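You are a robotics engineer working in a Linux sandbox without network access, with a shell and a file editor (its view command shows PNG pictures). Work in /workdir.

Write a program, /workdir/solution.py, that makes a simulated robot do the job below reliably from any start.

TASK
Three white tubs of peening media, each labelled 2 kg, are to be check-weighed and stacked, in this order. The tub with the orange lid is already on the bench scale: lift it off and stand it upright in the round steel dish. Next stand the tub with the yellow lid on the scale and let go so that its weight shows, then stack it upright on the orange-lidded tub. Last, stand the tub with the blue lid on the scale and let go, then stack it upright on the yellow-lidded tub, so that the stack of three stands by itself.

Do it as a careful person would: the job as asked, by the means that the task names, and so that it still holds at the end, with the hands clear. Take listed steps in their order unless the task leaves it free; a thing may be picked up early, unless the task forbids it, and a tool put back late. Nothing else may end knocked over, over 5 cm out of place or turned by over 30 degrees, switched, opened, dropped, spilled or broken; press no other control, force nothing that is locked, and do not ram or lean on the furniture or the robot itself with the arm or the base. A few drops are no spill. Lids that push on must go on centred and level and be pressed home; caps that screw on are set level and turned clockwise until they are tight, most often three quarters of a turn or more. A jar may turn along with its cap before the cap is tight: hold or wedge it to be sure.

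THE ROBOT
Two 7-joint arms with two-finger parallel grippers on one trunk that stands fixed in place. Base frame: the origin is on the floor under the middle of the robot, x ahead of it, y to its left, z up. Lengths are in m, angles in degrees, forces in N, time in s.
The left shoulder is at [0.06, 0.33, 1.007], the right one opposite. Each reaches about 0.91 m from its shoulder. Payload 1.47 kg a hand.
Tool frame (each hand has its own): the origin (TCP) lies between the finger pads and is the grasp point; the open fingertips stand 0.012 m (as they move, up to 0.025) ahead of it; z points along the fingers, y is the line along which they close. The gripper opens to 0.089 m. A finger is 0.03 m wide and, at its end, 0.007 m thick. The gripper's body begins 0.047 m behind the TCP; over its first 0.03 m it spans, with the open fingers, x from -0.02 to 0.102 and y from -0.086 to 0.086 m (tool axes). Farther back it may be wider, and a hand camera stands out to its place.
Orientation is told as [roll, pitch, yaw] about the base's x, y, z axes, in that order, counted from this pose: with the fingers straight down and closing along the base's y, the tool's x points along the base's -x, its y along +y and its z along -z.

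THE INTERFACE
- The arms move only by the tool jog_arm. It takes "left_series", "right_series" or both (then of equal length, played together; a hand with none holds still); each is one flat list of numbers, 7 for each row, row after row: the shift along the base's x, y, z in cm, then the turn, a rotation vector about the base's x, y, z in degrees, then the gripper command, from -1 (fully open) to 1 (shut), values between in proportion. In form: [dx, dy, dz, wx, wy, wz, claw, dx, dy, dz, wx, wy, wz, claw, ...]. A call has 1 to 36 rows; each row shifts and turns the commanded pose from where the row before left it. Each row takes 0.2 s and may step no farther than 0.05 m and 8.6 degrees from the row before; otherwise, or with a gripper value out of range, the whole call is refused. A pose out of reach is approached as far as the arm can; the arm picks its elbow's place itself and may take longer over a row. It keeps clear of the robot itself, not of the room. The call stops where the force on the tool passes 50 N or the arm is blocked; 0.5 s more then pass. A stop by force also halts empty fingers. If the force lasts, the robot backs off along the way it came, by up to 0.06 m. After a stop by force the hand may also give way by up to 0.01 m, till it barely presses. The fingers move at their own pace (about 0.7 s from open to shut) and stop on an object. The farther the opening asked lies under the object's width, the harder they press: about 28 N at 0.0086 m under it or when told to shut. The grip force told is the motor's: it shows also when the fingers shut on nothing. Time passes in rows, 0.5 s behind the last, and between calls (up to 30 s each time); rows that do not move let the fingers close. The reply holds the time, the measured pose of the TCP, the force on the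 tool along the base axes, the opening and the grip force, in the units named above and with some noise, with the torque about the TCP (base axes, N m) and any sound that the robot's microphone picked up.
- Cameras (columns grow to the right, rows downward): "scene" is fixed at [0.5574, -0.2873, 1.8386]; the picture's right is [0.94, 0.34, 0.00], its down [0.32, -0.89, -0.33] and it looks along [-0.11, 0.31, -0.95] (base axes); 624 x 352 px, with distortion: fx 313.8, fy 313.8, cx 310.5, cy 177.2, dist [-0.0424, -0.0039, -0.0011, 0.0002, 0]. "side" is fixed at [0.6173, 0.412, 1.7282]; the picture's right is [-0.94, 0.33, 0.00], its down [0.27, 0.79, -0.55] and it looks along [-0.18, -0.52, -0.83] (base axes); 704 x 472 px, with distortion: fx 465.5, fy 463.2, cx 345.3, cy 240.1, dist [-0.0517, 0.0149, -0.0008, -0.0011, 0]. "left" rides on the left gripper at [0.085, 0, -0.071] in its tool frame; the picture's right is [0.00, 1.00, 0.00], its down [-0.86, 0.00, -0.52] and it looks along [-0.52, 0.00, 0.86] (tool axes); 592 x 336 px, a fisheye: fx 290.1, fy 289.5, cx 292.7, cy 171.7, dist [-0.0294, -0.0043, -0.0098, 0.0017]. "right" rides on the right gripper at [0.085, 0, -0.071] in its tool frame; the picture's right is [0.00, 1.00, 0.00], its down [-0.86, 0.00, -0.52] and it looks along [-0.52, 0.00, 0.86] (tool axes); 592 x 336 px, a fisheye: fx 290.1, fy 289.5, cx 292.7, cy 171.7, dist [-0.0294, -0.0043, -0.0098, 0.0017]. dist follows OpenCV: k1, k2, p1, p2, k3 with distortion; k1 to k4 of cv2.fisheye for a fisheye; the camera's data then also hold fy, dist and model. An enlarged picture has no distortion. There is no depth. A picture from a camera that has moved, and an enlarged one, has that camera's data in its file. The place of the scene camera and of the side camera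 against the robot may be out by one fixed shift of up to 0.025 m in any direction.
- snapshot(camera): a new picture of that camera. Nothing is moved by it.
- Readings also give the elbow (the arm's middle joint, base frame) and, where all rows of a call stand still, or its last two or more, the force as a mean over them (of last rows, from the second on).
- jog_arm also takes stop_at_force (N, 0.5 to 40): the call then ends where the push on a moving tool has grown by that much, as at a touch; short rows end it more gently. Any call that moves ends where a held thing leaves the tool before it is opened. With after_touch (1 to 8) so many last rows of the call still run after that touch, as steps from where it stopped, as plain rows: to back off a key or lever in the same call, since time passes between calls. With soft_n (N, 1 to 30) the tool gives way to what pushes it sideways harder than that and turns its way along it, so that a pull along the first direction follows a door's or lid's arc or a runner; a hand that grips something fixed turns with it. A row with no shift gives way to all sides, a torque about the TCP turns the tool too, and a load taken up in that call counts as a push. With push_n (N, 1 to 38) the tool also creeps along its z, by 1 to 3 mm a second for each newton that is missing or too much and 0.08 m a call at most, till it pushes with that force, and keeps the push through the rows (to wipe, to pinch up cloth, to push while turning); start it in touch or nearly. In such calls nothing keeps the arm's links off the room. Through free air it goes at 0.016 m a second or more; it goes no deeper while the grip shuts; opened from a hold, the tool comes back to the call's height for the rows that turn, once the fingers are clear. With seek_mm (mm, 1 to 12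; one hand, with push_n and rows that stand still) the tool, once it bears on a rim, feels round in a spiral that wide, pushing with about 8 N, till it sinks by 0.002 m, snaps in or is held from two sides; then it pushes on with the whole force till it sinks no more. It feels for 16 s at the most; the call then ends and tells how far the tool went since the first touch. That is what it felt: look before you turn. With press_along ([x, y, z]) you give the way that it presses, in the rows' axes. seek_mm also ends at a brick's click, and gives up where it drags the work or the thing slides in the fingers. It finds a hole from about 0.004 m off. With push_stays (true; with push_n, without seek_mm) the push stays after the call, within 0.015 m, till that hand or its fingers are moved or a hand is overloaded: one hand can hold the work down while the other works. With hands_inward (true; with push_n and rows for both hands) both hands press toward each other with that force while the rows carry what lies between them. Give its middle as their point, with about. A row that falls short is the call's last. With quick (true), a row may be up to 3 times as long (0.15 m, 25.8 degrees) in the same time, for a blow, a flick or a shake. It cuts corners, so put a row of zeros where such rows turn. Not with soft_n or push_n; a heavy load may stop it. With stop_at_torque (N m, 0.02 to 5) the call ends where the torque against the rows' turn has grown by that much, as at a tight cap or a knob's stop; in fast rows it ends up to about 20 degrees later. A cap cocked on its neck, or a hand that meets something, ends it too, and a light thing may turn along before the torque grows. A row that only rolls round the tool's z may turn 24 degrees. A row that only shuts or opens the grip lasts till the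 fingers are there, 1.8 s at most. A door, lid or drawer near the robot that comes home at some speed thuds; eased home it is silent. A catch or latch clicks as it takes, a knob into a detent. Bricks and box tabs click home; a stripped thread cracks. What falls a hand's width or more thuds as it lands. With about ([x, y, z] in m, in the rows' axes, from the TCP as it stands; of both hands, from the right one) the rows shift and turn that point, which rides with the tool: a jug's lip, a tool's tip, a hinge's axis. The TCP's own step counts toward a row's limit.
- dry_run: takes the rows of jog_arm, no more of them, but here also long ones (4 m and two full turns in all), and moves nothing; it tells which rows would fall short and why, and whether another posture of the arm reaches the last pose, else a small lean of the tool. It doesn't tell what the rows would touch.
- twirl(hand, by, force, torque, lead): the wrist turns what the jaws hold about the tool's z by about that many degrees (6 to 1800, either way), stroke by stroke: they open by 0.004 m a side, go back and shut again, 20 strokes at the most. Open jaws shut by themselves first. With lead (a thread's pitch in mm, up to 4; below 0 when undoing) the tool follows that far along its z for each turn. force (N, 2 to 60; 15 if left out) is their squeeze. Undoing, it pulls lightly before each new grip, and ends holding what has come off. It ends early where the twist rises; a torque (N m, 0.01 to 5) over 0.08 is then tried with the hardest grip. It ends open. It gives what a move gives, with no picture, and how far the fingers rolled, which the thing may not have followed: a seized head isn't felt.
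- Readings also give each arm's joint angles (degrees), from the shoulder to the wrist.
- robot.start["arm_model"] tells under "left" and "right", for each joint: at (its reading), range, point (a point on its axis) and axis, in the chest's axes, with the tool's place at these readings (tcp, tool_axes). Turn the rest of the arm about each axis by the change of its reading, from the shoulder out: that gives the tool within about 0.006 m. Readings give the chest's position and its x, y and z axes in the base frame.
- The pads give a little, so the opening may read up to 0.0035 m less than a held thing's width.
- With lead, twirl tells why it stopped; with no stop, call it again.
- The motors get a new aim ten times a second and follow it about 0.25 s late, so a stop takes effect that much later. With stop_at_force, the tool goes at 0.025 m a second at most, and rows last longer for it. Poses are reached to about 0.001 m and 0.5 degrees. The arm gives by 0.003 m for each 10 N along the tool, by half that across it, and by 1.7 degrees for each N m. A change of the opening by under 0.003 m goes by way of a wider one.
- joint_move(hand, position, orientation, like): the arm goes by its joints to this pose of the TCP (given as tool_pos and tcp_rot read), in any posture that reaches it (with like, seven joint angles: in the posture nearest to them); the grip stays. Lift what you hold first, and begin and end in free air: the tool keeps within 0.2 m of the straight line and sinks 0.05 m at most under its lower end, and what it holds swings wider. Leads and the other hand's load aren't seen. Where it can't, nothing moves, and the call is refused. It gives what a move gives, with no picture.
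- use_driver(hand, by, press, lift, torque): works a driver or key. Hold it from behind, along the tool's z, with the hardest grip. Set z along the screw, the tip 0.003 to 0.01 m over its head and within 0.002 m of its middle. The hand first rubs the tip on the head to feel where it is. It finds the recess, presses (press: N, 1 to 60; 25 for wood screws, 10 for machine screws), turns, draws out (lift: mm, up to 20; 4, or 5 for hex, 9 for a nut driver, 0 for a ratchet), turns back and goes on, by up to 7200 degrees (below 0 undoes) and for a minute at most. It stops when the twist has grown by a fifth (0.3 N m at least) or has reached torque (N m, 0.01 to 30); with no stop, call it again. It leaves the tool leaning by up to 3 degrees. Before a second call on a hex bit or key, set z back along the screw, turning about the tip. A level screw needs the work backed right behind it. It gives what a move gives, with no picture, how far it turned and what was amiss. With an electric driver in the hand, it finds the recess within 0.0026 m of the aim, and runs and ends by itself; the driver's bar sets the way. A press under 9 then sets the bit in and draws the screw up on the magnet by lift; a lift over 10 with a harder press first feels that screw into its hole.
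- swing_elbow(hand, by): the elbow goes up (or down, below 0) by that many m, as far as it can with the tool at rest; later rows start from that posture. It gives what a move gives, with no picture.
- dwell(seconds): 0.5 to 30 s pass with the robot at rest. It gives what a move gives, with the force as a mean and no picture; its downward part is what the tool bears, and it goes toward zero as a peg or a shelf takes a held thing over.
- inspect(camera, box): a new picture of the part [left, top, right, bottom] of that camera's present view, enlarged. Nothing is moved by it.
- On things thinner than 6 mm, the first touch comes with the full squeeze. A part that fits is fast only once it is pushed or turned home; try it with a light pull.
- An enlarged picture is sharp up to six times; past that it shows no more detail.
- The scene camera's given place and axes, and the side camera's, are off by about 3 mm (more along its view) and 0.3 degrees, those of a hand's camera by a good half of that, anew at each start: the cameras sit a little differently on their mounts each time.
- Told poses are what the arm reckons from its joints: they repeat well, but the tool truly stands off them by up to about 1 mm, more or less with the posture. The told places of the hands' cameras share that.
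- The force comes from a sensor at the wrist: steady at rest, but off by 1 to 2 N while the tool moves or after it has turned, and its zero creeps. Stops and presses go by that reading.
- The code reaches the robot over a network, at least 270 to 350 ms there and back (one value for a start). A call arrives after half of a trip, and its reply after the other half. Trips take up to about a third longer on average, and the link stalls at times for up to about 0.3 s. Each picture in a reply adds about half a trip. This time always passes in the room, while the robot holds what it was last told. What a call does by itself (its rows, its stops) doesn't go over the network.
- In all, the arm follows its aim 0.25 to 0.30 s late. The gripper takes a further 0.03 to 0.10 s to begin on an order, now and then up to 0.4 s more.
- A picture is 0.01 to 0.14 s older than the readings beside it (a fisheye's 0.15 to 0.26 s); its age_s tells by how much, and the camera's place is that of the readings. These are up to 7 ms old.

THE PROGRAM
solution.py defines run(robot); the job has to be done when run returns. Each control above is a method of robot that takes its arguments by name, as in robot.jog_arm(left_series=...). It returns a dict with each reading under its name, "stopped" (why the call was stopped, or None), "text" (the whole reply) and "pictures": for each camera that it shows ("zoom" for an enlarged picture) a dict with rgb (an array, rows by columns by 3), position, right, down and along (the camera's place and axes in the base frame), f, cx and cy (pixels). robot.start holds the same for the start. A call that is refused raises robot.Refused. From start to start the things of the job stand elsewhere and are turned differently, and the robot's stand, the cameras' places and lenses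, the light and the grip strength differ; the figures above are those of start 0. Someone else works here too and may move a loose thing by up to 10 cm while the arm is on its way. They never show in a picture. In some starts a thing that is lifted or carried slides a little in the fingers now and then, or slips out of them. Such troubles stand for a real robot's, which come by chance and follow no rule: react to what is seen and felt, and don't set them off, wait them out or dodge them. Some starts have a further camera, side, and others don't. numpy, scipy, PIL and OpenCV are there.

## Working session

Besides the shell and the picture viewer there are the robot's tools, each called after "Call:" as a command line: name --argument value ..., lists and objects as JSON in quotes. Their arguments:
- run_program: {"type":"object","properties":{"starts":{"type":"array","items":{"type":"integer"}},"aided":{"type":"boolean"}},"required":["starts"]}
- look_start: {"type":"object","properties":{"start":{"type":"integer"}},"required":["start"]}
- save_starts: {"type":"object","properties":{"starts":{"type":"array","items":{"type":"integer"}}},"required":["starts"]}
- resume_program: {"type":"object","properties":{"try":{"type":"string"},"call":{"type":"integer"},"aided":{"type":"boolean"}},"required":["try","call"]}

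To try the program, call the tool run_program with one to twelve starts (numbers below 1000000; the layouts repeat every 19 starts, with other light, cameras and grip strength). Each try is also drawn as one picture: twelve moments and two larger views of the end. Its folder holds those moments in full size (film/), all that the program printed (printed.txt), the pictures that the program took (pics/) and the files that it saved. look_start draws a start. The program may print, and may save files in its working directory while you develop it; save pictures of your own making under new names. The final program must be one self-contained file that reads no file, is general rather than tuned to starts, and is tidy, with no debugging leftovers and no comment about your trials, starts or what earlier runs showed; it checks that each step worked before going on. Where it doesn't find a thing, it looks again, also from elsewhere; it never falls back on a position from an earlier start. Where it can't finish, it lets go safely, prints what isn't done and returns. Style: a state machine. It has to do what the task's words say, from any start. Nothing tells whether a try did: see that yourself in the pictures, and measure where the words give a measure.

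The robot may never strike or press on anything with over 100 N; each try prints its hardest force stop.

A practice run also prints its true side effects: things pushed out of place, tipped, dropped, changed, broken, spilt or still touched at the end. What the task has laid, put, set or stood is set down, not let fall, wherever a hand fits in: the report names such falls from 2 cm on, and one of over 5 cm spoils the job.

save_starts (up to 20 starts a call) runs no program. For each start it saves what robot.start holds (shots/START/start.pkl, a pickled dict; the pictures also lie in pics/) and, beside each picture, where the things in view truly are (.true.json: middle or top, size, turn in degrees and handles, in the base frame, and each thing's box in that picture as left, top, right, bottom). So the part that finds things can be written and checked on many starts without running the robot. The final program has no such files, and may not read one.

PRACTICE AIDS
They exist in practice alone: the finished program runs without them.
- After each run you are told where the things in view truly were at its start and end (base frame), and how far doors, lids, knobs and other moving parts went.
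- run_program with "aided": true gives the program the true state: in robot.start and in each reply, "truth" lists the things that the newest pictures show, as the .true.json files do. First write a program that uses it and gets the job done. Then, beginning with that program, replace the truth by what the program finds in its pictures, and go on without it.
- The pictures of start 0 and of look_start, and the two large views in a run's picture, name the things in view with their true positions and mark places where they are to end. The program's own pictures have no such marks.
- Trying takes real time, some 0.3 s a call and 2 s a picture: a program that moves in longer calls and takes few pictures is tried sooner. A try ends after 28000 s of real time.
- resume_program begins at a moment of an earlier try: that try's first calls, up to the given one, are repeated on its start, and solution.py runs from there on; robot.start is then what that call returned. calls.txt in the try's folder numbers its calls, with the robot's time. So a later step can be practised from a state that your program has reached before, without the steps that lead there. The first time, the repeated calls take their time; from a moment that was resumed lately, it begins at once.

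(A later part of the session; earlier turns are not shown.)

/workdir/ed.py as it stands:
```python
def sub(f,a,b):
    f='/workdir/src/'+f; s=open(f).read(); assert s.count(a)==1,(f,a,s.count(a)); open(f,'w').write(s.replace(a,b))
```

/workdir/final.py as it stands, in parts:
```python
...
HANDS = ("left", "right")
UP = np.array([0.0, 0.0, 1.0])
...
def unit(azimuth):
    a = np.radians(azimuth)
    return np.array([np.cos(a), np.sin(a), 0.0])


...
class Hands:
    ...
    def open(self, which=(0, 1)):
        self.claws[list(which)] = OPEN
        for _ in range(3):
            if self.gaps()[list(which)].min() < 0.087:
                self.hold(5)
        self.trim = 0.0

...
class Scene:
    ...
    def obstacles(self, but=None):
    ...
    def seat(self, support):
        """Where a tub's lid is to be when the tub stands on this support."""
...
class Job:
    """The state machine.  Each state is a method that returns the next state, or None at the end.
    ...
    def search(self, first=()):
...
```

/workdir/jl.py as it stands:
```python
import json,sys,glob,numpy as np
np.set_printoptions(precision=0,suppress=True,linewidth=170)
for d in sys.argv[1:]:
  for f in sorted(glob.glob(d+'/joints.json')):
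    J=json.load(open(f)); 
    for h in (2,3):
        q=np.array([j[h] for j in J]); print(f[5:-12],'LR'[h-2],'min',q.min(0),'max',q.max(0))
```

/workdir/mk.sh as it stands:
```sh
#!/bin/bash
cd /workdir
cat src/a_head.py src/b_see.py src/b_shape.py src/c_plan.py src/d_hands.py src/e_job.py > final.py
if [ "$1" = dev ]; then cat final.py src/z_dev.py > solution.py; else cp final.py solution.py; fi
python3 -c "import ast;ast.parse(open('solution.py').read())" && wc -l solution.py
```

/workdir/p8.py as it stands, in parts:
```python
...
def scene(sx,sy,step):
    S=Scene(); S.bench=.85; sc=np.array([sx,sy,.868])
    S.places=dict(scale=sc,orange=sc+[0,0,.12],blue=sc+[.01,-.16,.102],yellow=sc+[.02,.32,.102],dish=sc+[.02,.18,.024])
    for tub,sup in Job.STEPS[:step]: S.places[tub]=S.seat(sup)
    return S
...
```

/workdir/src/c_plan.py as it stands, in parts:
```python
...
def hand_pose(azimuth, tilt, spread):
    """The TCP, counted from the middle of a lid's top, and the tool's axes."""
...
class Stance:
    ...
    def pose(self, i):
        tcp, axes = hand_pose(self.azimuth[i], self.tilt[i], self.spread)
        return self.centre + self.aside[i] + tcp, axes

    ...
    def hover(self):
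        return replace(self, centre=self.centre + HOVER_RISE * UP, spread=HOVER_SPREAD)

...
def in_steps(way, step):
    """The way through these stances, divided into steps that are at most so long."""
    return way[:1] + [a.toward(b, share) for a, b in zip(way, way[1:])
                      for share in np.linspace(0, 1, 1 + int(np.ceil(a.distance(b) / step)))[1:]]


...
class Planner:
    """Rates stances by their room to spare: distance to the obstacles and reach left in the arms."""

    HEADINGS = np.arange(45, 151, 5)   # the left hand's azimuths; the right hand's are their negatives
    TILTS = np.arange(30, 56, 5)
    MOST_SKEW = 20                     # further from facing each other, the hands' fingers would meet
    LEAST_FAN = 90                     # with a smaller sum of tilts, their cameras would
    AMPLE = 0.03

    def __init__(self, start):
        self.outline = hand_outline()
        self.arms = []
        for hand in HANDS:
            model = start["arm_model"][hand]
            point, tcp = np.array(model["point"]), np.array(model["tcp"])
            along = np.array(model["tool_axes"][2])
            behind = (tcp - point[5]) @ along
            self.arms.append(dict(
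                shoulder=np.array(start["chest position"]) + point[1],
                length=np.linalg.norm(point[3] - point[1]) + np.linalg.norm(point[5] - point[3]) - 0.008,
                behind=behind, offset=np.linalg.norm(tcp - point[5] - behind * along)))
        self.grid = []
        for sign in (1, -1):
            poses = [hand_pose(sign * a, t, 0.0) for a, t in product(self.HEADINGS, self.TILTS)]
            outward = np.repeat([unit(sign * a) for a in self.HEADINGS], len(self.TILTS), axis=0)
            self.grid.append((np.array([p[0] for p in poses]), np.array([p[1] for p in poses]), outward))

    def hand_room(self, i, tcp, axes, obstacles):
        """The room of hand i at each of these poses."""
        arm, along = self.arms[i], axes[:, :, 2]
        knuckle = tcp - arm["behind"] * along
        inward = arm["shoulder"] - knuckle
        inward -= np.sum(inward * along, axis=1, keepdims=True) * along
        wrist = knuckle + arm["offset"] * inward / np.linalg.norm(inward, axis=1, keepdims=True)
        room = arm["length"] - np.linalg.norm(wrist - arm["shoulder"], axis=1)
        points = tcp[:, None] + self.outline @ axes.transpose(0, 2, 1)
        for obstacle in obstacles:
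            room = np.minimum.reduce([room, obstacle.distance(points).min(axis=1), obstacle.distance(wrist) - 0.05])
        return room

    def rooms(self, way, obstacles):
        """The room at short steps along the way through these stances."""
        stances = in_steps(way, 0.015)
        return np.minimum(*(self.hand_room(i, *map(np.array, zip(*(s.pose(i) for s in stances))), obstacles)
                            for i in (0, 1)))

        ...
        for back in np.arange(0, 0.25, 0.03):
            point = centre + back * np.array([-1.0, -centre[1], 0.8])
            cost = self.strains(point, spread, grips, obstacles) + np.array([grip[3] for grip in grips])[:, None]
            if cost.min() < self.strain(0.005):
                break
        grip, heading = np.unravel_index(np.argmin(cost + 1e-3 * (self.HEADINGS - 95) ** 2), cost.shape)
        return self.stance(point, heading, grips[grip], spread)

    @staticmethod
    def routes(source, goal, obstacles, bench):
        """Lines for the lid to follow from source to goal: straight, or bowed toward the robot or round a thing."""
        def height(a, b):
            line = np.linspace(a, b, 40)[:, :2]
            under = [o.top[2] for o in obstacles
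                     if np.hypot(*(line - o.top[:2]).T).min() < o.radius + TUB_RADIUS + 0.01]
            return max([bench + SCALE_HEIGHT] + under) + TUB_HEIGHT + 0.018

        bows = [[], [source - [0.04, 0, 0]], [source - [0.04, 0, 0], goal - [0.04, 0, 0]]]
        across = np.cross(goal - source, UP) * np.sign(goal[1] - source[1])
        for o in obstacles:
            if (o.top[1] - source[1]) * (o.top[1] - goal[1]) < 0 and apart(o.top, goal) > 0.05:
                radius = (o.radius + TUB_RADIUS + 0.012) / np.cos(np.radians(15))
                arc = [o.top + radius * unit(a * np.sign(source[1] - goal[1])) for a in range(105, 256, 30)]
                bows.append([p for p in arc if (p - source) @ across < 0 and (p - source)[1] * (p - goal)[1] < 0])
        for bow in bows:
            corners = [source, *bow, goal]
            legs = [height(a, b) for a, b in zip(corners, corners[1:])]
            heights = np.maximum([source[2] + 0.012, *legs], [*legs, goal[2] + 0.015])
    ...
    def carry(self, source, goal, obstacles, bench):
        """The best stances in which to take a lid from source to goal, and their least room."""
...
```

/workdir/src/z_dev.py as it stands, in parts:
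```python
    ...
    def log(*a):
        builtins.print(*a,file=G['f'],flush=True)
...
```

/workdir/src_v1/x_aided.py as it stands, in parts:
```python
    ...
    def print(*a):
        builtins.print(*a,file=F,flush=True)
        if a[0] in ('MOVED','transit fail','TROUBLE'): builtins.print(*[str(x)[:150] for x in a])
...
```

```bash
cd /workdir && cat > jh.py <<'E'
import json,sys
f,h,a,b=sys.argv[1],int(sys.argv[2]),int(sys.argv[3]),int(sys.argv[4]); last=None
for j in json.load(open(f+'/joints.json')):
    q=j[2+h]
    if a<=j[0]<=b and (last is None or max(abs(x-y) for x,y in zip(q,last))>8):
        print(j[0],j[1][:8],*[f'{x:5.0f}' for x in q],[round(x,2) for x in j[4+h]],[round(x,2) for x in j[6+h]]); last=q
E
python3 jh.py runs/028_start37 0 36 75; echo; python3 jh.py runs/028_start39 0 36 75; echo;  python3 jh.py runs/028_start40 0 36 225; echo; python3 jh.py runs/028_start43 0 36 160; python3 jl.py 'runs/028_start*' | grep " L "
```

```text
37 approach    28    26   -57    98    69   100  -125 [0.59, 0.3, 1.02] [0.22, 0.3, 1.26]
40 approach     7    48   -44    61    70   123  -132 [0.62, 0.3, 1.01] [0.3, 0.34, 1.18]
44 grip    13    48   -46    71    69   117  -138 [0.61, 0.28, 0.96] [0.3, 0.31, 1.18]
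50 carry    43    10   -59   117    57    90  -130 [0.5, 0.24, 0.99] [0.15, 0.31, 1.29]
51 carry    63   -12   -23   139   104     6  -112 [0.48, 0.04, 0.99] [0.07, 0.35, 1.3]
54 carry    33    15    12   103   145    -9  -145 [0.55, -0.06, 0.99] [0.16, 0.25, 1.28]
60 lower    40    15     4   104   147    -6  -146 [0.55, -0.06, 0.98] [0.16, 0.24, 1.28]
64 release    16    11    31   104   143   -14  -145 [0.54, -0.05, 1.03] [0.15, 0.28, 1.29]
68 check_go   -24    82   126    90    95   -73  -176 [0.57, 0.04, 1.08] [0.34, 0.41, 1.08]

38 approach    21     7   -33   114    64    73  -115 [0.59, 0.25, 1.02] [0.14, 0.33, 1.29]
41 approach     7    41   -31    68    62   113  -128 [0.62, 0.25, 1.01] [0.29, 0.33, 1.2]
48 grip    12    41   -32    76    62   107  -133 [0.61, 0.23, 0.96] [0.29, 0.31, 1.2]
50 carry    26     9   -34   115    55    86  -128 [0.51, 0.19, 0.99] [0.15, 0.32, 1.29]
51 carry    49    -6    -7   134   100    10  -108 [0.48, -0.01, 0.99] [0.08, 0.32, 1.3]
54 carry    26    22    26    98   127   -13  -132 [0.55, -0.11, 0.99] [0.19, 0.24, 1.26]
58 lower    34    21    17   100   128    -9  -130 [0.55, -0.11, 0.98] [0.18, 0.23, 1.26]
64 release    11    19    44   100   126   -17  -133 [0.54, -0.09, 1.02] [0.18, 0.27, 1.27]
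68 check_go   -19    80   128    84    93   -76  -176 [0.57, 0.03, 1.1] [0.34, 0.39, 1.09]

38 approach    75   -49   -72   139     4    32   -69 [0.53, 0.24, 1.02] [0.05, 0.55, 1.21]
41 approach   117   -60   -96    90    -5    85   -92 [0.57, 0.25, 1.01] [0.22, 0.54, 1.15]
53 carry    85   -57   -78   135     0    53   -84 [0.45, 0.19, 0.99] [0.09, 0.57, 1.18]
54 carry    96   -19   -48   154    25   -18   -35 [0.43, -0.01, 0.99] [0.11, 0.39, 1.3]
57 carry    54    10   -13   130   -16   -16    16 [0.5, -0.11, 0.99] [0.13, 0.25, 1.29]
70 check_go     2    33     0    56  -130   -85    96 [0.54, 0.11, 1.15] [0.26, 0.32, 1.22]
73 approach    23    53     0    42  -131   -74    98 [0.53, -0.08, 1.03] [0.3, 0.23, 1.14]
77 grip    24    53     1    50  -129   -67    92 [0.53, -0.1, 0.98] [0.3, 0.22, 1.14]
83 carry    35    60   -41    32   -97   -85    99 [0.53, -0.1, 1.04] [0.3, 0.2, 1.12]
85 put_back    39    56   -36    53  -100   -79    85 [0.53, -0.1, 0.98] [0.29, 0.19, 1.14]
87 put_back    37    61   -35    43   -99   -80    89 [0.53, -0.12, 0.98] [0.3, 0.19, 1.11]
89 put_back    39    56   -35    53   -99   -78    85 [0.53, -0.1, 0.98] [0.29, 0.19, 1.13]
96 check_go    24    60   -35    26  -100   -95    96 [0.54, -0.01, 1.07] [0.32, 0.25, 1.12]
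113 release    27    57   -38    34   -98   -94    91 [0.54, -0.02, 1.07] [0.31, 0.24, 1.13]
126 check_go    24    60   -34    25  -100   -96    96 [0.53, -0.02, 1.07] [0.32, 0.25, 1.12]
169 approach    21    60   -26    22  -107   -96    98 [0.53, -0.01, 1.08] [0.33, 0.25, 1.11]
176 check_go    21    14   -26    90  -116   -70    87 [0.53, 0.11, 1.14] [0.18, 0.31, 1.28]
179 approach    35    22   -14    98  -105   -43    83 [0.51, -0.09, 1.03] [0.2, 0.25, 1.26]
183 grip    33    27   -11   101   -96   -40    71 [0.52, -0.11, 0.97] [0.22, 0.24, 1.24]
188 carry    35    20   -21    86  -117   -54    99 [0.53, -0.04, 1.11] [0.19, 0.26, 1.27]
191 carry    22    17   -25    92  -114   -66    85 [0.54, 0.09, 1.11] [0.19, 0.3, 1.27]
203 check_go   -80   -50    86    97   -98   -55   131 [0.49, -0.1, 1.03] [0.07, 0.1, 1.2]
206 approach  -107   -65    94    42   -97   -63   163 [0.5, -0.24, 1.02] [0.19, 0.09, 1.13]
217 lift  -115   -72    94    27   -95   -60   171 [0.52, -0.26, 0.96] [0.23, 0.1, 1.09]
219 put_back  -110   -74    87    36   -86   -61   166 [0.52, -0.26, 0.96] [0.21, 0.09, 1.09]

37 approach    23    21   -48   100    65    95  -124 [0.59, 0.3, 1.02] [0.2, 0.31, 1.27]
40 approach     5    45   -38    62    65   120  -131 [0.62, 0.3, 1.01] [0.3, 0.34, 1.19]
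44 grip    10    45   -39    73    64   114  -136 [0.61, 0.28, 0.96] [0.3, 0.32, 1.19]
52 carry    32    12   -48   113    55    94  -132 [0.51, 0.24, 0.99] [0.16, 0.31, 1.29]
53 carry    53   -12   -16   140    94    12  -107 [0.48, 0.04, 0.99] [0.06, 0.35, 1.3]
56 carry    32    12    14   113   104    -3  -105 [0.55, -0.06, 0.99] [0.15, 0.26, 1.28]
60 lower    36    14    10   111   115    -2  -117 [0.55, -0.06, 0.98] [0.15, 0.25, 1.28]
64 release    32     5    14   120    85    -1   -86 [0.54, -0.05, 1.02] [0.12, 0.28, 1.29]
68 check_go     2    28    -6    63    51   104  -103 [0.61, 0.16, 1.15] [0.24, 0.33, 1.24]
71 approach    17    38     2    64    49    87  -104 [0.6, -0.04, 1.03] [0.27, 0.26, 1.2]
80 carry    15    25    -2    73    51    86   -98 [0.59, 0.01, 1.11] [0.23, 0.29, 1.25]
83 carry     3    26    -4    71    50    98  -106 [0.61, 0.14, 1.11] [0.23, 0.33, 1.25]
94 check_go   -18     4    56   125    -8     8     4 [0.54, -0.05, 1.03] [0.12, 0.3, 1.3]
97 approach    10    27    39    98   -34    17    18 [0.56, -0.19, 1.02] [0.22, 0.27, 1.25]
104 grip    18    36    31    94   -44    12    26 [0.57, -0.21, 0.96] [0.25, 0.24, 1.22]
112 carry    -2    12    39   121   -33     5    24 [0.55, -0.07, 0.99] [0.17, 0.3, 1.28]
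120 release   -18     6    56   125   -13     7     8 [0.54, -0.05, 1.03] [0.13, 0.31, 1.3]
124 check_go     7    20   -17    57    57   104   -84 [0.6, 0.16, 1.27] [0.21, 0.33, 1.26]
127 approach    -3     3    45   127    32     2   -36 [0.54, -0.05, 1.03] [0.12, 0.3, 1.3]
131 grip     7    14    36   126    22    -8   -31 [0.55, -0.06, 0.98] [0.17, 0.29, 1.28]
136 carry    -2     3    35   102    39    38   -56 [0.56, -0.06, 1.17] [0.12, 0.3, 1.3]
137 carry   -10    12    32    78    40    72   -71 [0.58, 0.01, 1.23] [0.17, 0.32, 1.28]
140 carry   -24    17    32    71    41    89   -83 [0.6, 0.14, 1.23] [0.19, 0.36, 1.28]
148 release   -25    20    31    62    40    95   -80 [0.6, 0.16, 1.26] [0.2, 0.36, 1.27]
151 finish   -37   -15    19    89    52   109   -88 [0.44, 0.22, 1.29] [0.05, 0.3, 1.3]
028_start32 L min [-115.  -30.  -43.   67.  -66.  -12. -141.] max [ 44.  64. 155. 147. 115. 116.  54.]
028_start33 L min [ -44.  -20.  -24.   52.   -4.   -5. -124.] max [ 33.  44.  42. 134.  93. 106. -18.]
028_start34 L min [-118.  -21.  -47.   58.  -35.   -9. -137.] max [ 60.  45. 132. 140. 120. 120.  24.]
028_start35 L min [ -48.  -55. -123.   53.  -16.  -13. -140.] max [134.  47.  50. 132.  92. 106.  -4.]
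028_start36 L min [-114.  -33.  -87.   60.  -29.   -8. -138.] max [117.  48. 131. 138. 115. 122.  24.]
028_start37 L min [ -24.  -20.  -59.   60.   38.  -80. -176.] max [ 63.  88. 133. 139. 148. 123. -74.]
028_start38 L min [ -35.  -36. -111.   57.  -19.  -12. -124.] max [145.  46.  39. 126.  94. 108.   6.]
028_start39 L min [ -19.  -20.  -34.   60.   36.  -82. -176.] max [ 57.  85. 133. 134. 130. 113. -68.]
028_start40 L min [-151.  -74. -131.   22. -176.  -96. -105.] max [176.  67. 128. 154.  56.  85. 173.]
028_start41 L min [-119.  -46.  -62.   65.  -16.  -11. -142.] max [ 59.  38. 161. 165.  93. 121.  16.]
028_start42 L min [  -1.  -37. -112.   55.   11.    3. -127.] max [142.  45.  31. 132.  98. 111. -21.]
028_start43 L min [ -37.  -21.  -48.   57.  -44.   -8. -137.] max [ 60.  45.  56. 140. 119. 120.  30.]
```

```bash
cd /workdir && cat p8.py | head -30; python3 - <<'E'
import pickle,glob,numpy as np
np.set_printoptions(precision=4,suppress=True,linewidth=160)
s=pickle.load(open(sorted(glob.glob('shots/*/start.pkl'))[0],'rb'))
m=s['arm_model']['left']
for k,v in m.items(): print(k); print(np.array(v))
E
```

```text
exec(open('final.py').read())
import pickle,time,sys
st=pickle.load(open('shots/0/start.pkl','rb')); P=Planner(st)
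def scene(sx,sy,step):
    S=Scene(); S.bench=.85; sc=np.array([sx,sy,.868])
    S.places=dict(scale=sc,orange=sc+[0,0,.12],blue=sc+[.01,-.16,.102],yellow=sc+[.02,.32,.102],dish=sc+[.02,.18,.024])
    for tub,sup in Job.STEPS[:step]: S.places[tub]=S.seat(sup)
    return S
if __name__=='__main__':
  sx=float(sys.argv[1]); sy=-.07
  for step,(tub,sup) in enumerate(Job.STEPS):
    print(sx,tub,sup)
    on=step in(0,2,4)
    for dx in ((.06,0,-.06) if on else (.09,0,-.09)):
        row=[]
        for dy in ((.07,.05,.025,0,-.05) if on else (.1,.05,0,-.02,-.05,-.1)):
            S=scene(sx,sy,step); base=S.places['scale'] if on else S.places[tub]
            S.places[tub]=at_height(base+[dx,dy,0],S.places[tub][2]); p=S.places[tub]
            if apart(p,S.places['dish'])<.115 or (not on and abs(p[1]-sy)<.133): row.append('   x'); continue
            way,room=P.carry(p,S.seat(sup),S.obstacles(tub),.85); row.append(f'{room*1e3:4.0f}')
        print('   dx',f'{dx:5}',*row)
at
[  44.76  -13.4    -0.97   78.73   -0.16  114.69 -136.28]
range
[[-175.  175.]
 [-116.  118.]
 [-175.  175.]
 [  -3.  181.]
 [-175.  175.]
 [ -95.  178.]
 [-175.  175.]]
point
[[0.06   0.33   0.    ]
 [0.06   0.33   0.    ]
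 [0.0118 0.3778 0.285 ]
 [0.0487 0.3425 0.2972]
 [0.2505 0.15   0.5106]
 [0.2505 0.15   0.5106]
 [0.3053 0.0974 0.4136]]
axis
[[ 0.      0.     -1.    ]
 [ 0.7041  0.7101  0.    ]
 [ 0.1646 -0.1632 -0.9728]
 [ 0.6923  0.7216 -0.0039]
 [-0.6568  0.6279 -0.4175]
 [ 0.6915  0.7224 -0.0013]
 [ 0.0011  0.0008  1.    ]]
slides
[False False False False False False False]
tcp
[0.3051 0.0973 0.2638]
tool_axes
[[-1.      0.0005  0.0011]
 [ 0.0005  1.     -0.0008]
 [-0.0011 -0.0008 -1.    ]]
```

```bash
cd /workdir && cat > k1.py <<'E'
exec(open('final.py').read())
import pickle,json,glob
np.set_printoptions(precision=3,suppress=True,linewidth=170)
st=pickle.load(open('shots/0/start.pkl','rb')); C=np.array(st['chest position'])
def fk(hand,q):
    m=st['arm_model'][hand]; R=np.eye(3); t=np.zeros(3); pts=[];axs=[]
    for p,a,q0,qq in zip(np.array(m['point']),np.array(m['axis']),m['at'],q):
        pts.append(R@p+t+C); axs.append(R@a)
        r=Rotation.from_rotvec(a*np.radians(qq-q0)).as_matrix(); t=R@(p-r@p)+t; R=R@r
    return R@np.array(m['tcp'])+t+C, R@np.array(m['tool_axes']).T, np.array(pts), np.array(axs)
def bend(hand,tcp,z):
    S=np.array([.06,.33 if hand=='left' else -.33,1.007]); K=tcp-.15*z
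    d=K-S; L=np.linalg.norm(d); u=d/L; n=UP-u*u[2]; n/=np.linalg.norm(n)
    a,b=.2977,.3512
    c=np.clip((L*L+b*b-a*a)/(2*L*b),-1,1); ang=np.arccos(c)+np.radians(12.7)
    f=u*np.cos(ang)-n*np.sin(ang); dn=-(u*np.sin(ang)+n*np.cos(ang)); side=np.cross(f,dn)*(1 if hand=='left' else -1)
    th=np.degrees(np.arccos(z@f)); ph=np.degrees(np.arctan2(z@side,z@dn))
    return th,ph
if __name__=='__main__':
    rows=[]
    for f in glob.glob('runs/02[78]_start*/joints.json')+glob.glob('runs/018*/joints.json'):
        if f.split('/')[1] in('028_start37','028_start39','028_start40'): continue
        for j in json.load(open(f)):
            for h,hand in enumerate(HANDS):
                q=j[2+h]; tcp,ax,pts,axs=fk(hand,q); th,ph=bend(hand,tcp,ax[:,2])
                rows.append([h,th,ph,q[4],q[5],q[6],np.linalg.norm(tcp-j[4+h]),np.degrees(np.arccos(-ax[2,2])),np.degrees(np.arctan2(-ax[1,2],-ax[0,2]))])
    r=np.array(rows); np.save('/tmp/k.npy',r); print(len(r),'fk err',r[:,6].max())
    for lo in range(0,70,5):
        s=r[(r[:,1]>=lo)&(r[:,1]<lo+5)]
        if len(s): print(lo,len(s),'j6',np.percentile(s[:,4],[0,10,50,90,100]).round(),'phi',np.percentile(s[:,2],[0,50,100]).round(),'j5',np.percentile(s[:,3],[0,50,100]).round())
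E
python3 k1.py
```

```text
3378 fk err 0.001837132170623448
0 57 j6 [-12. -10.  -7.   9.  12.] phi [-66.  28. 153.] j5 [-84. -16.  93.]
5 123 j6 [-13.  -7.   1.  12.  20.] phi [-177.  -36.   68.] j5 [-75.  34. 120.]
10 119 j6 [-5.  1.  6. 11. 22.] phi [-157.  -49.   23.] j5 [-33.  55. 115.]
15 67 j6 [ 3.  5.  9. 16. 23.] phi [-132.  -28.   13.] j5 [-66.  33. 116.]
20 62 j6 [ 6. 11. 19. 26. 36.] phi [-124.  -25.   12.] j5 [-57.  31. 104.]
25 152 j6 [ 5. 10. 22. 35. 66.] phi [-96. -47.  33.] j5 [-44.  37.  96.]
30 210 j6 [11. 16. 30. 41. 74.] phi [-100.  -68.   43.] j5 [-40.  68.  96.]
35 173 j6 [13. 19. 34. 44. 75.] phi [-91. -51.  10.] j5 [-32.  37.  88.]
40 101 j6 [18. 22. 39. 56. 71.] phi [-81. -47. -10.] j5 [-23.  42.  85.]
45 53 j6 [26. 30. 45. 54. 68.] phi [-83. -31.   0.] j5 [ 1. 46. 74.]
50 127 j6 [32. 35. 49. 58. 66.] phi [-73. -19.  -9.] j5 [-4. 41. 72.]
55 94 j6 [37. 46. 56. 75. 80.] phi [-70. -31. -10.] j5 [-24.  51.  80.]
60 113 j6 [46. 56. 69. 78. 85.] phi [-67. -45. -22.] j5 [-27.  44.  82.]
65 182 j6 [56. 62. 75. 85. 93.] phi [-63. -42. -26.] j5 [-26.  49.  87.]
```

```bash
cd /workdir && cp -r src src_v2 && python3 - <<'E'
from ed import sub
sub('c_plan.py','''                length=np.linalg.norm(point[3] - point[1]) + np.linalg.norm(point[5] - point[3]) - 0.008,
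''','''                upper=np.linalg.norm(point[3] - point[1]), fore=np.linalg.norm(fore),
                crank=np.arccos(abs(fore @ model["axis"][4]) / np.linalg.norm(fore)),
''')
sub('c_plan.py','''            behind = (tcp - point[5]) @ along
''','''            behind, fore = (tcp - point[5]) @ along, point[5] - point[3]
''')
sub('c_plan.py','''    def hand_room(self, i, tcp, axes, obstacles):
''','''    @staticmethod
    def bend(arm, knuckle, along):
        """The angle between the tool and the forearm, with the elbow up.  A straight wrist may flip over."""
        span = np.linalg.norm(knuckle - arm["shoulder"], axis=1, keepdims=True)
        out = (knuckle - arm["shoulder"]) / span
        over = (UP - out * out[:, 2:]) / np.sqrt(1 - out[:, 2:] ** 2)
        cosine = (span ** 2 + arm["fore"] ** 2 - arm["upper"] ** 2) / (2 * span * arm["fore"])
        dip = np.arccos(np.clip(cosine, -1, 1)) + arm["crank"]
        return np.degrees(np.arccos(np.sum(along * (out * np.cos(dip) - over * np.sin(dip)), axis=1).clip(-1, 1)))

    def hand_room(self, i, tcp, axes, obstacles):
''')
sub('c_plan.py','''        room = arm["length"] - np.linalg.norm(wrist - arm["shoulder"], axis=1)
''','''        reach = arm["upper"] + arm["fore"] - 0.008 - np.linalg.norm(wrist - arm["shoulder"], axis=1)
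        room = np.minimum(reach, self.ROOM_PER_DEGREE * (self.bend(arm, knuckle, along) - 8))
''')
sub('c_plan.py','''    AMPLE = 0.03
''','''    AMPLE = 0.03
    ROOM_PER_DEGREE = 0.0012           # what a wrist's bend counts for
''')
sub('c_plan.py','distance to the obstacles and reach left in the arms.','distance to the obstacles, reach left in the arms, bend in the wrists.')
E
./mk.sh dev; cat > p14.py <<'E'
exec(open('p8.py').read().split("if __name__")[0])
import time
np.set_printoptions(precision=3,suppress=True)
if len(sys.argv)>1: exec(sys.argv[1]); P=Planner(st)
def info(way,obs):
    full=[way[0].hover(),*way,way[-1].hover()]; ss=in_steps(full,.015); b=[]
    for i in (0,1):
        t,a=map(np.array,zip(*(s.pose(i) for s in ss))); b.append(P.bend(P.arms[i],t-P.arms[i]['behind']*a[:,:,2],a[:,:,2]).min())
    k=Planner.ROOM_PER_DEGREE; Planner.bend0=Planner.bend; Planner.bend=staticmethod(lambda arm,kn,al: np.full(len(kn),90.)); r=P.rooms(full,obs).min(); Planner.bend=staticmethod(Planner.bend0)
    return f'room {r*1e3:3.0f} bend {b[0]:3.0f} {b[1]:3.0f}'
if __name__=='__main__':
 for sx,sy in ((.53,-.07),(.53,-.12),(.58,-.07),(.58,-.12),(.63,-.07),(.63,-.12)):
  for step,(tub,sup) in enumerate(Job.STEPS):
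    S=scene(sx,sy,step); t=time.time(); way,room=P.carry(S.places[tub],S.seat(sup),S.obstacles(tub),.85)
    print(sx,sy,tub[0],sup[0],info(way,S.obstacles(tub)),way[0].azimuth,way[-1].azimuth,way[0].tilt,len(way),round(time.time()-t,1))
E
python3 p14.py
```

```text
1125 solution.py
0.53 -0.07 o d room  24 bend  81  32 [  60. -120.] [  70. -110.] [40. 50.] 6 0.6
0.53 -0.07 y s room   9 bend  34  36 [  65. -120.] [110. -75.] [55. 35.] 10 2.0
0.53 -0.07 y o room  24 bend  81  41 [  65. -115.] [  65. -115.] [45. 45.] 7 0.8
0.53 -0.07 b s room  20 bend  32  96 [120. -60.] [120. -60.] [35. 55.] 5 0.5
0.53 -0.07 b y room  26 bend  21  90 [150. -45.] [110. -85.] [40. 50.] 9 0.9
0.53 -0.12 o d room  23 bend  85  31 [  60. -120.] [  65. -115.] [40. 50.] 6 0.4
0.53 -0.12 y s room   9 bend  30  34 [  65. -120.] [110. -75.] [55. 35.] 10 1.4
0.53 -0.12 y o room  24 bend  82  43 [  65. -115.] [  65. -115.] [45. 45.] 7 0.6
0.53 -0.12 b s room  30 bend  25 112 [140. -55.] [150. -45.] [40. 50.] 5 0.5
0.53 -0.12 b y room  30 bend  25  91 [150. -45.] [110. -85.] [40. 50.] 9 0.7
0.58 -0.07 o d room  24 bend  90  30 [  65. -120.] [  70. -115.] [40. 50.] 6 0.4
0.58 -0.07 y s room   9 bend  31  40 [  70. -120.] [115. -75.] [55. 35.] 10 1.5
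0.58 -0.07 y o room  24 bend  93  44 [  65. -115.] [  75. -105.] [45. 45.] 7 0.6
0.58 -0.07 b s room  20 bend  36  98 [120. -65.] [120. -65.] [35. 55.] 5 0.4
0.58 -0.07 b y room  23 bend  29  81 [135. -65.] [105. -95.] [35. 55.] 9 0.8
0.58 -0.12 o d room  24 bend  88  34 [  70. -115.] [  70. -115.] [40. 50.] 6 0.4
0.58 -0.12 y s room   9 bend  32  39 [  65. -120.] [110. -75.] [55. 35.] 10 1.5
0.58 -0.12 y o room  24 bend  86  48 [  70. -115.] [  75. -110.] [45. 45.] 7 0.6
0.58 -0.12 b s room  21 bend  23 101 [125. -70.] [135. -60.] [40. 50.] 5 0.4
0.58 -0.12 b y room  21 bend  23  87 [135. -60.] [100. -95.] [40. 50.] 9 0.7
0.63 -0.07 o d room  24 bend  88  35 [  75. -115.] [  75. -115.] [40. 50.] 6 0.4
0.63 -0.07 y s room   9 bend  34  43 [  80. -120.] [115. -85.] [55. 35.] 10 1.5
0.63 -0.07 y o room  23 bend  87  46 [  75. -115.] [  85. -105.] [45. 45.] 7 0.6
0.63 -0.07 b s room  16 bend  28 102 [125. -75.] [130. -70.] [40. 50.] 5 0.3
0.63 -0.07 b y room  12 bend  22  77 [130. -70.] [ 100. -100.] [45. 55.] 9 1.1
0.63 -0.12 o d room  24 bend  82  37 [  80. -115.] [  80. -115.] [40. 50.] 6 0.7
0.63 -0.12 y s room   9 bend  31  44 [  75. -120.] [115. -80.] [55. 35.] 10 2.3
0.63 -0.12 y o room  28 bend  44  84 [105. -75.] [ 85. -95.] [50. 40.] 7 0.9
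0.63 -0.12 b s room  16 bend  29  98 [120. -80.] [130. -70.] [40. 50.] 5 0.6
0.63 -0.12 b y room  12 bend  22  83 [130. -70.] [ 100. -100.] [45. 50.] 9 1.2
```

```bash
cd /workdir && cat > k2.py <<'E'
exec(open('k1.py').read().split("if __name__")[0])
import re
rows=[]
for d in sorted(glob.glob('runs/02[78]_start*')+glob.glob('runs/018*')):
    J={j[0]:j for j in json.load(open(d+'/joints.json'))}; L=open(d+'/log.txt').read().split('\n')
    for k,l in enumerate(L):
        if l.startswith('lower'):
            m=re.search(r'#(\d+) .*F(\[\[.*?\]\]) gap (\S+) (\S+) trim (\S+) true (\[.*?\]) tilt (\S+)',L[k+1])
            if not m: continue
            j=J[int(m.group(1))]; F=np.array(eval(m.group(2))); true=np.array(eval(m.group(6)))/1e3
            if F[:,2].sum()>-16: continue
            cs=[]
            for h,hand in enumerate(HANDS):
                ax=fk(hand,j[2+h])[1]; z=ax[:,2]; az=np.degrees(np.arctan2(-z[1],-z[0])); t=np.degrees(np.arccos(-z[2]))
                cs.append((np.array(j[4+h])-hand_pose(az,t,0)[0],az,t))
            c=(cs[0][0]+cs[1][0])/2; u=unit(cs[0][1])-unit(cs[1][1]); u/=np.linalg.norm(u); v=np.cross(UP,u)
            fin=[x for x in L[k:k+22] if 'sees' in x and l.split()[1] in x]
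            e=re.search(r'sees \w+ (\[.*?\]) err (\[.*?\])',fin[1]) if len(fin)>1 else None
            end=(np.array(eval(e.group(1)))-eval(e.group(2)))/1e3 if e else true*np.nan
            rows.append([(F[1,2]-F[0,2])/-F[:,2].sum(),(true-c)@u*1e3,(true-c)@v*1e3,float(m.group(7)),cs[0][2]-cs[1][2],(float(m.group(3))-float(m.group(4)))*1e3,(end-c)@u*1e3,(end-c)@v*1e3])
r=np.array(rows); r=r[np.argsort(r[:,0])]
print('imbalance, middle along, across, tilt, tilt diff, gap diff, end along, end across'); print(r[::4].round(2)); print(r[-2:].round(2),len(r))
for y in (1,6):
  for cols in ([0],[0,4],[0,4,5]):
    ok=~np.isnan(r[:,y]); A=np.column_stack([r[ok][:,cols],np.ones(ok.sum())]); w=np.linalg.lstsq(A,r[ok,y],rcond=None)[0]; print(y,cols,w,(A@w-r[ok,y]).std(),r[ok,y].std())
E
python3 k2.py
```

```text
imbalance, middle along, across, tilt, tilt diff, gap diff, end along, end across
[[ -0.37  -8.29   1.07   9.    20.55  -3.4   23.82  -1.33]
 [ -0.22  -2.29   0.14   2.    10.35  -0.4   -4.27  -0.12]
 [ -0.2   -1.22   0.01   2.    20.19   0.9   -0.45  -0.63]
 [ -0.16  -0.82   0.5    0.    10.53  -1.7    0.03  -1.31]
 [ -0.14   0.21  -0.72   1.     9.98   0.8    1.74   0.92]
 [ -0.13  -3.94   0.21   1.    -9.93  -4.6   -4.48  -1.1 ]
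 [ -0.09   0.63  -0.39   1.    -0.66   1.7    0.63  -0.39]
 [ -0.07  -0.48   0.45   1.    -9.93  -1.    -0.48   0.45]
 [ -0.06   1.15  -0.36   2.    20.17   5.    -0.26  -0.43]
 [ -0.04  -0.27   0.07   1.     9.63   1.8   -0.27   0.07]
 [  0.     1.51   0.42   1.    -0.16   1.7    1.51   0.42]
 [  0.03   0.63  -0.16   1.   -19.92  -0.3    0.63  -0.16]
 [  0.05   0.74   0.01   1.     9.66   1.5    0.74   0.01]
 [  0.09   1.58  -0.15   1.   -20.11   0.     1.58  -0.15]
 [  0.12   1.68   0.33   0.    10.21   1.7    1.68   0.33]
 [  0.14   2.51  -0.02   1.     9.82   3.2    2.21   0.94]
 [  0.18  -0.13  -0.27   1.     0.5   -0.8    0.     0.72]
 [  0.18  -0.04  -0.08   0.   -19.5    0.    -0.04  -0.08]
 [  0.2    1.11   1.08   0.   -20.     2.5    1.76  -0.18]
 [  0.21   2.88   0.49   3.   -20.04   0.4   -0.71  -2.19]
 [  0.23   0.49   1.11   0.    10.23  -0.2    0.49   1.11]
 [  0.27   2.84  -0.44   0.    -0.73   3.8    3.83  -0.35]
 [  0.69  11.12   1.07  16.   -19.8   -0.8   12.06   1.42]]
[[  0.46   7.65  -0.55   2.     9.87  10.     4.55   0.08]
 [  0.69  11.12   1.07  16.   -19.8   -0.8   12.06   1.42]] 89
1 [0] [10.758  0.008] 1.6645913072644654 2.5491799416215315
1 [0, 4] [11.024  0.009 -0.017] 1.66146460586149 2.5491799416215315
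1 [0, 4, 5] [ 7.854 -0.018  0.474 -0.102] 1.2771915340691515 2.5491799416215315
6 [0] [5.21  0.698] 3.3937712817178967 3.5202394269394963
6 [0, 4] [6.442 0.04  0.581] 3.3606554146213723 3.5202394269394963
6 [0, 4, 5] [4.171 0.022 0.34  0.52 ] 3.2732358245851105 3.5202394269394963
```

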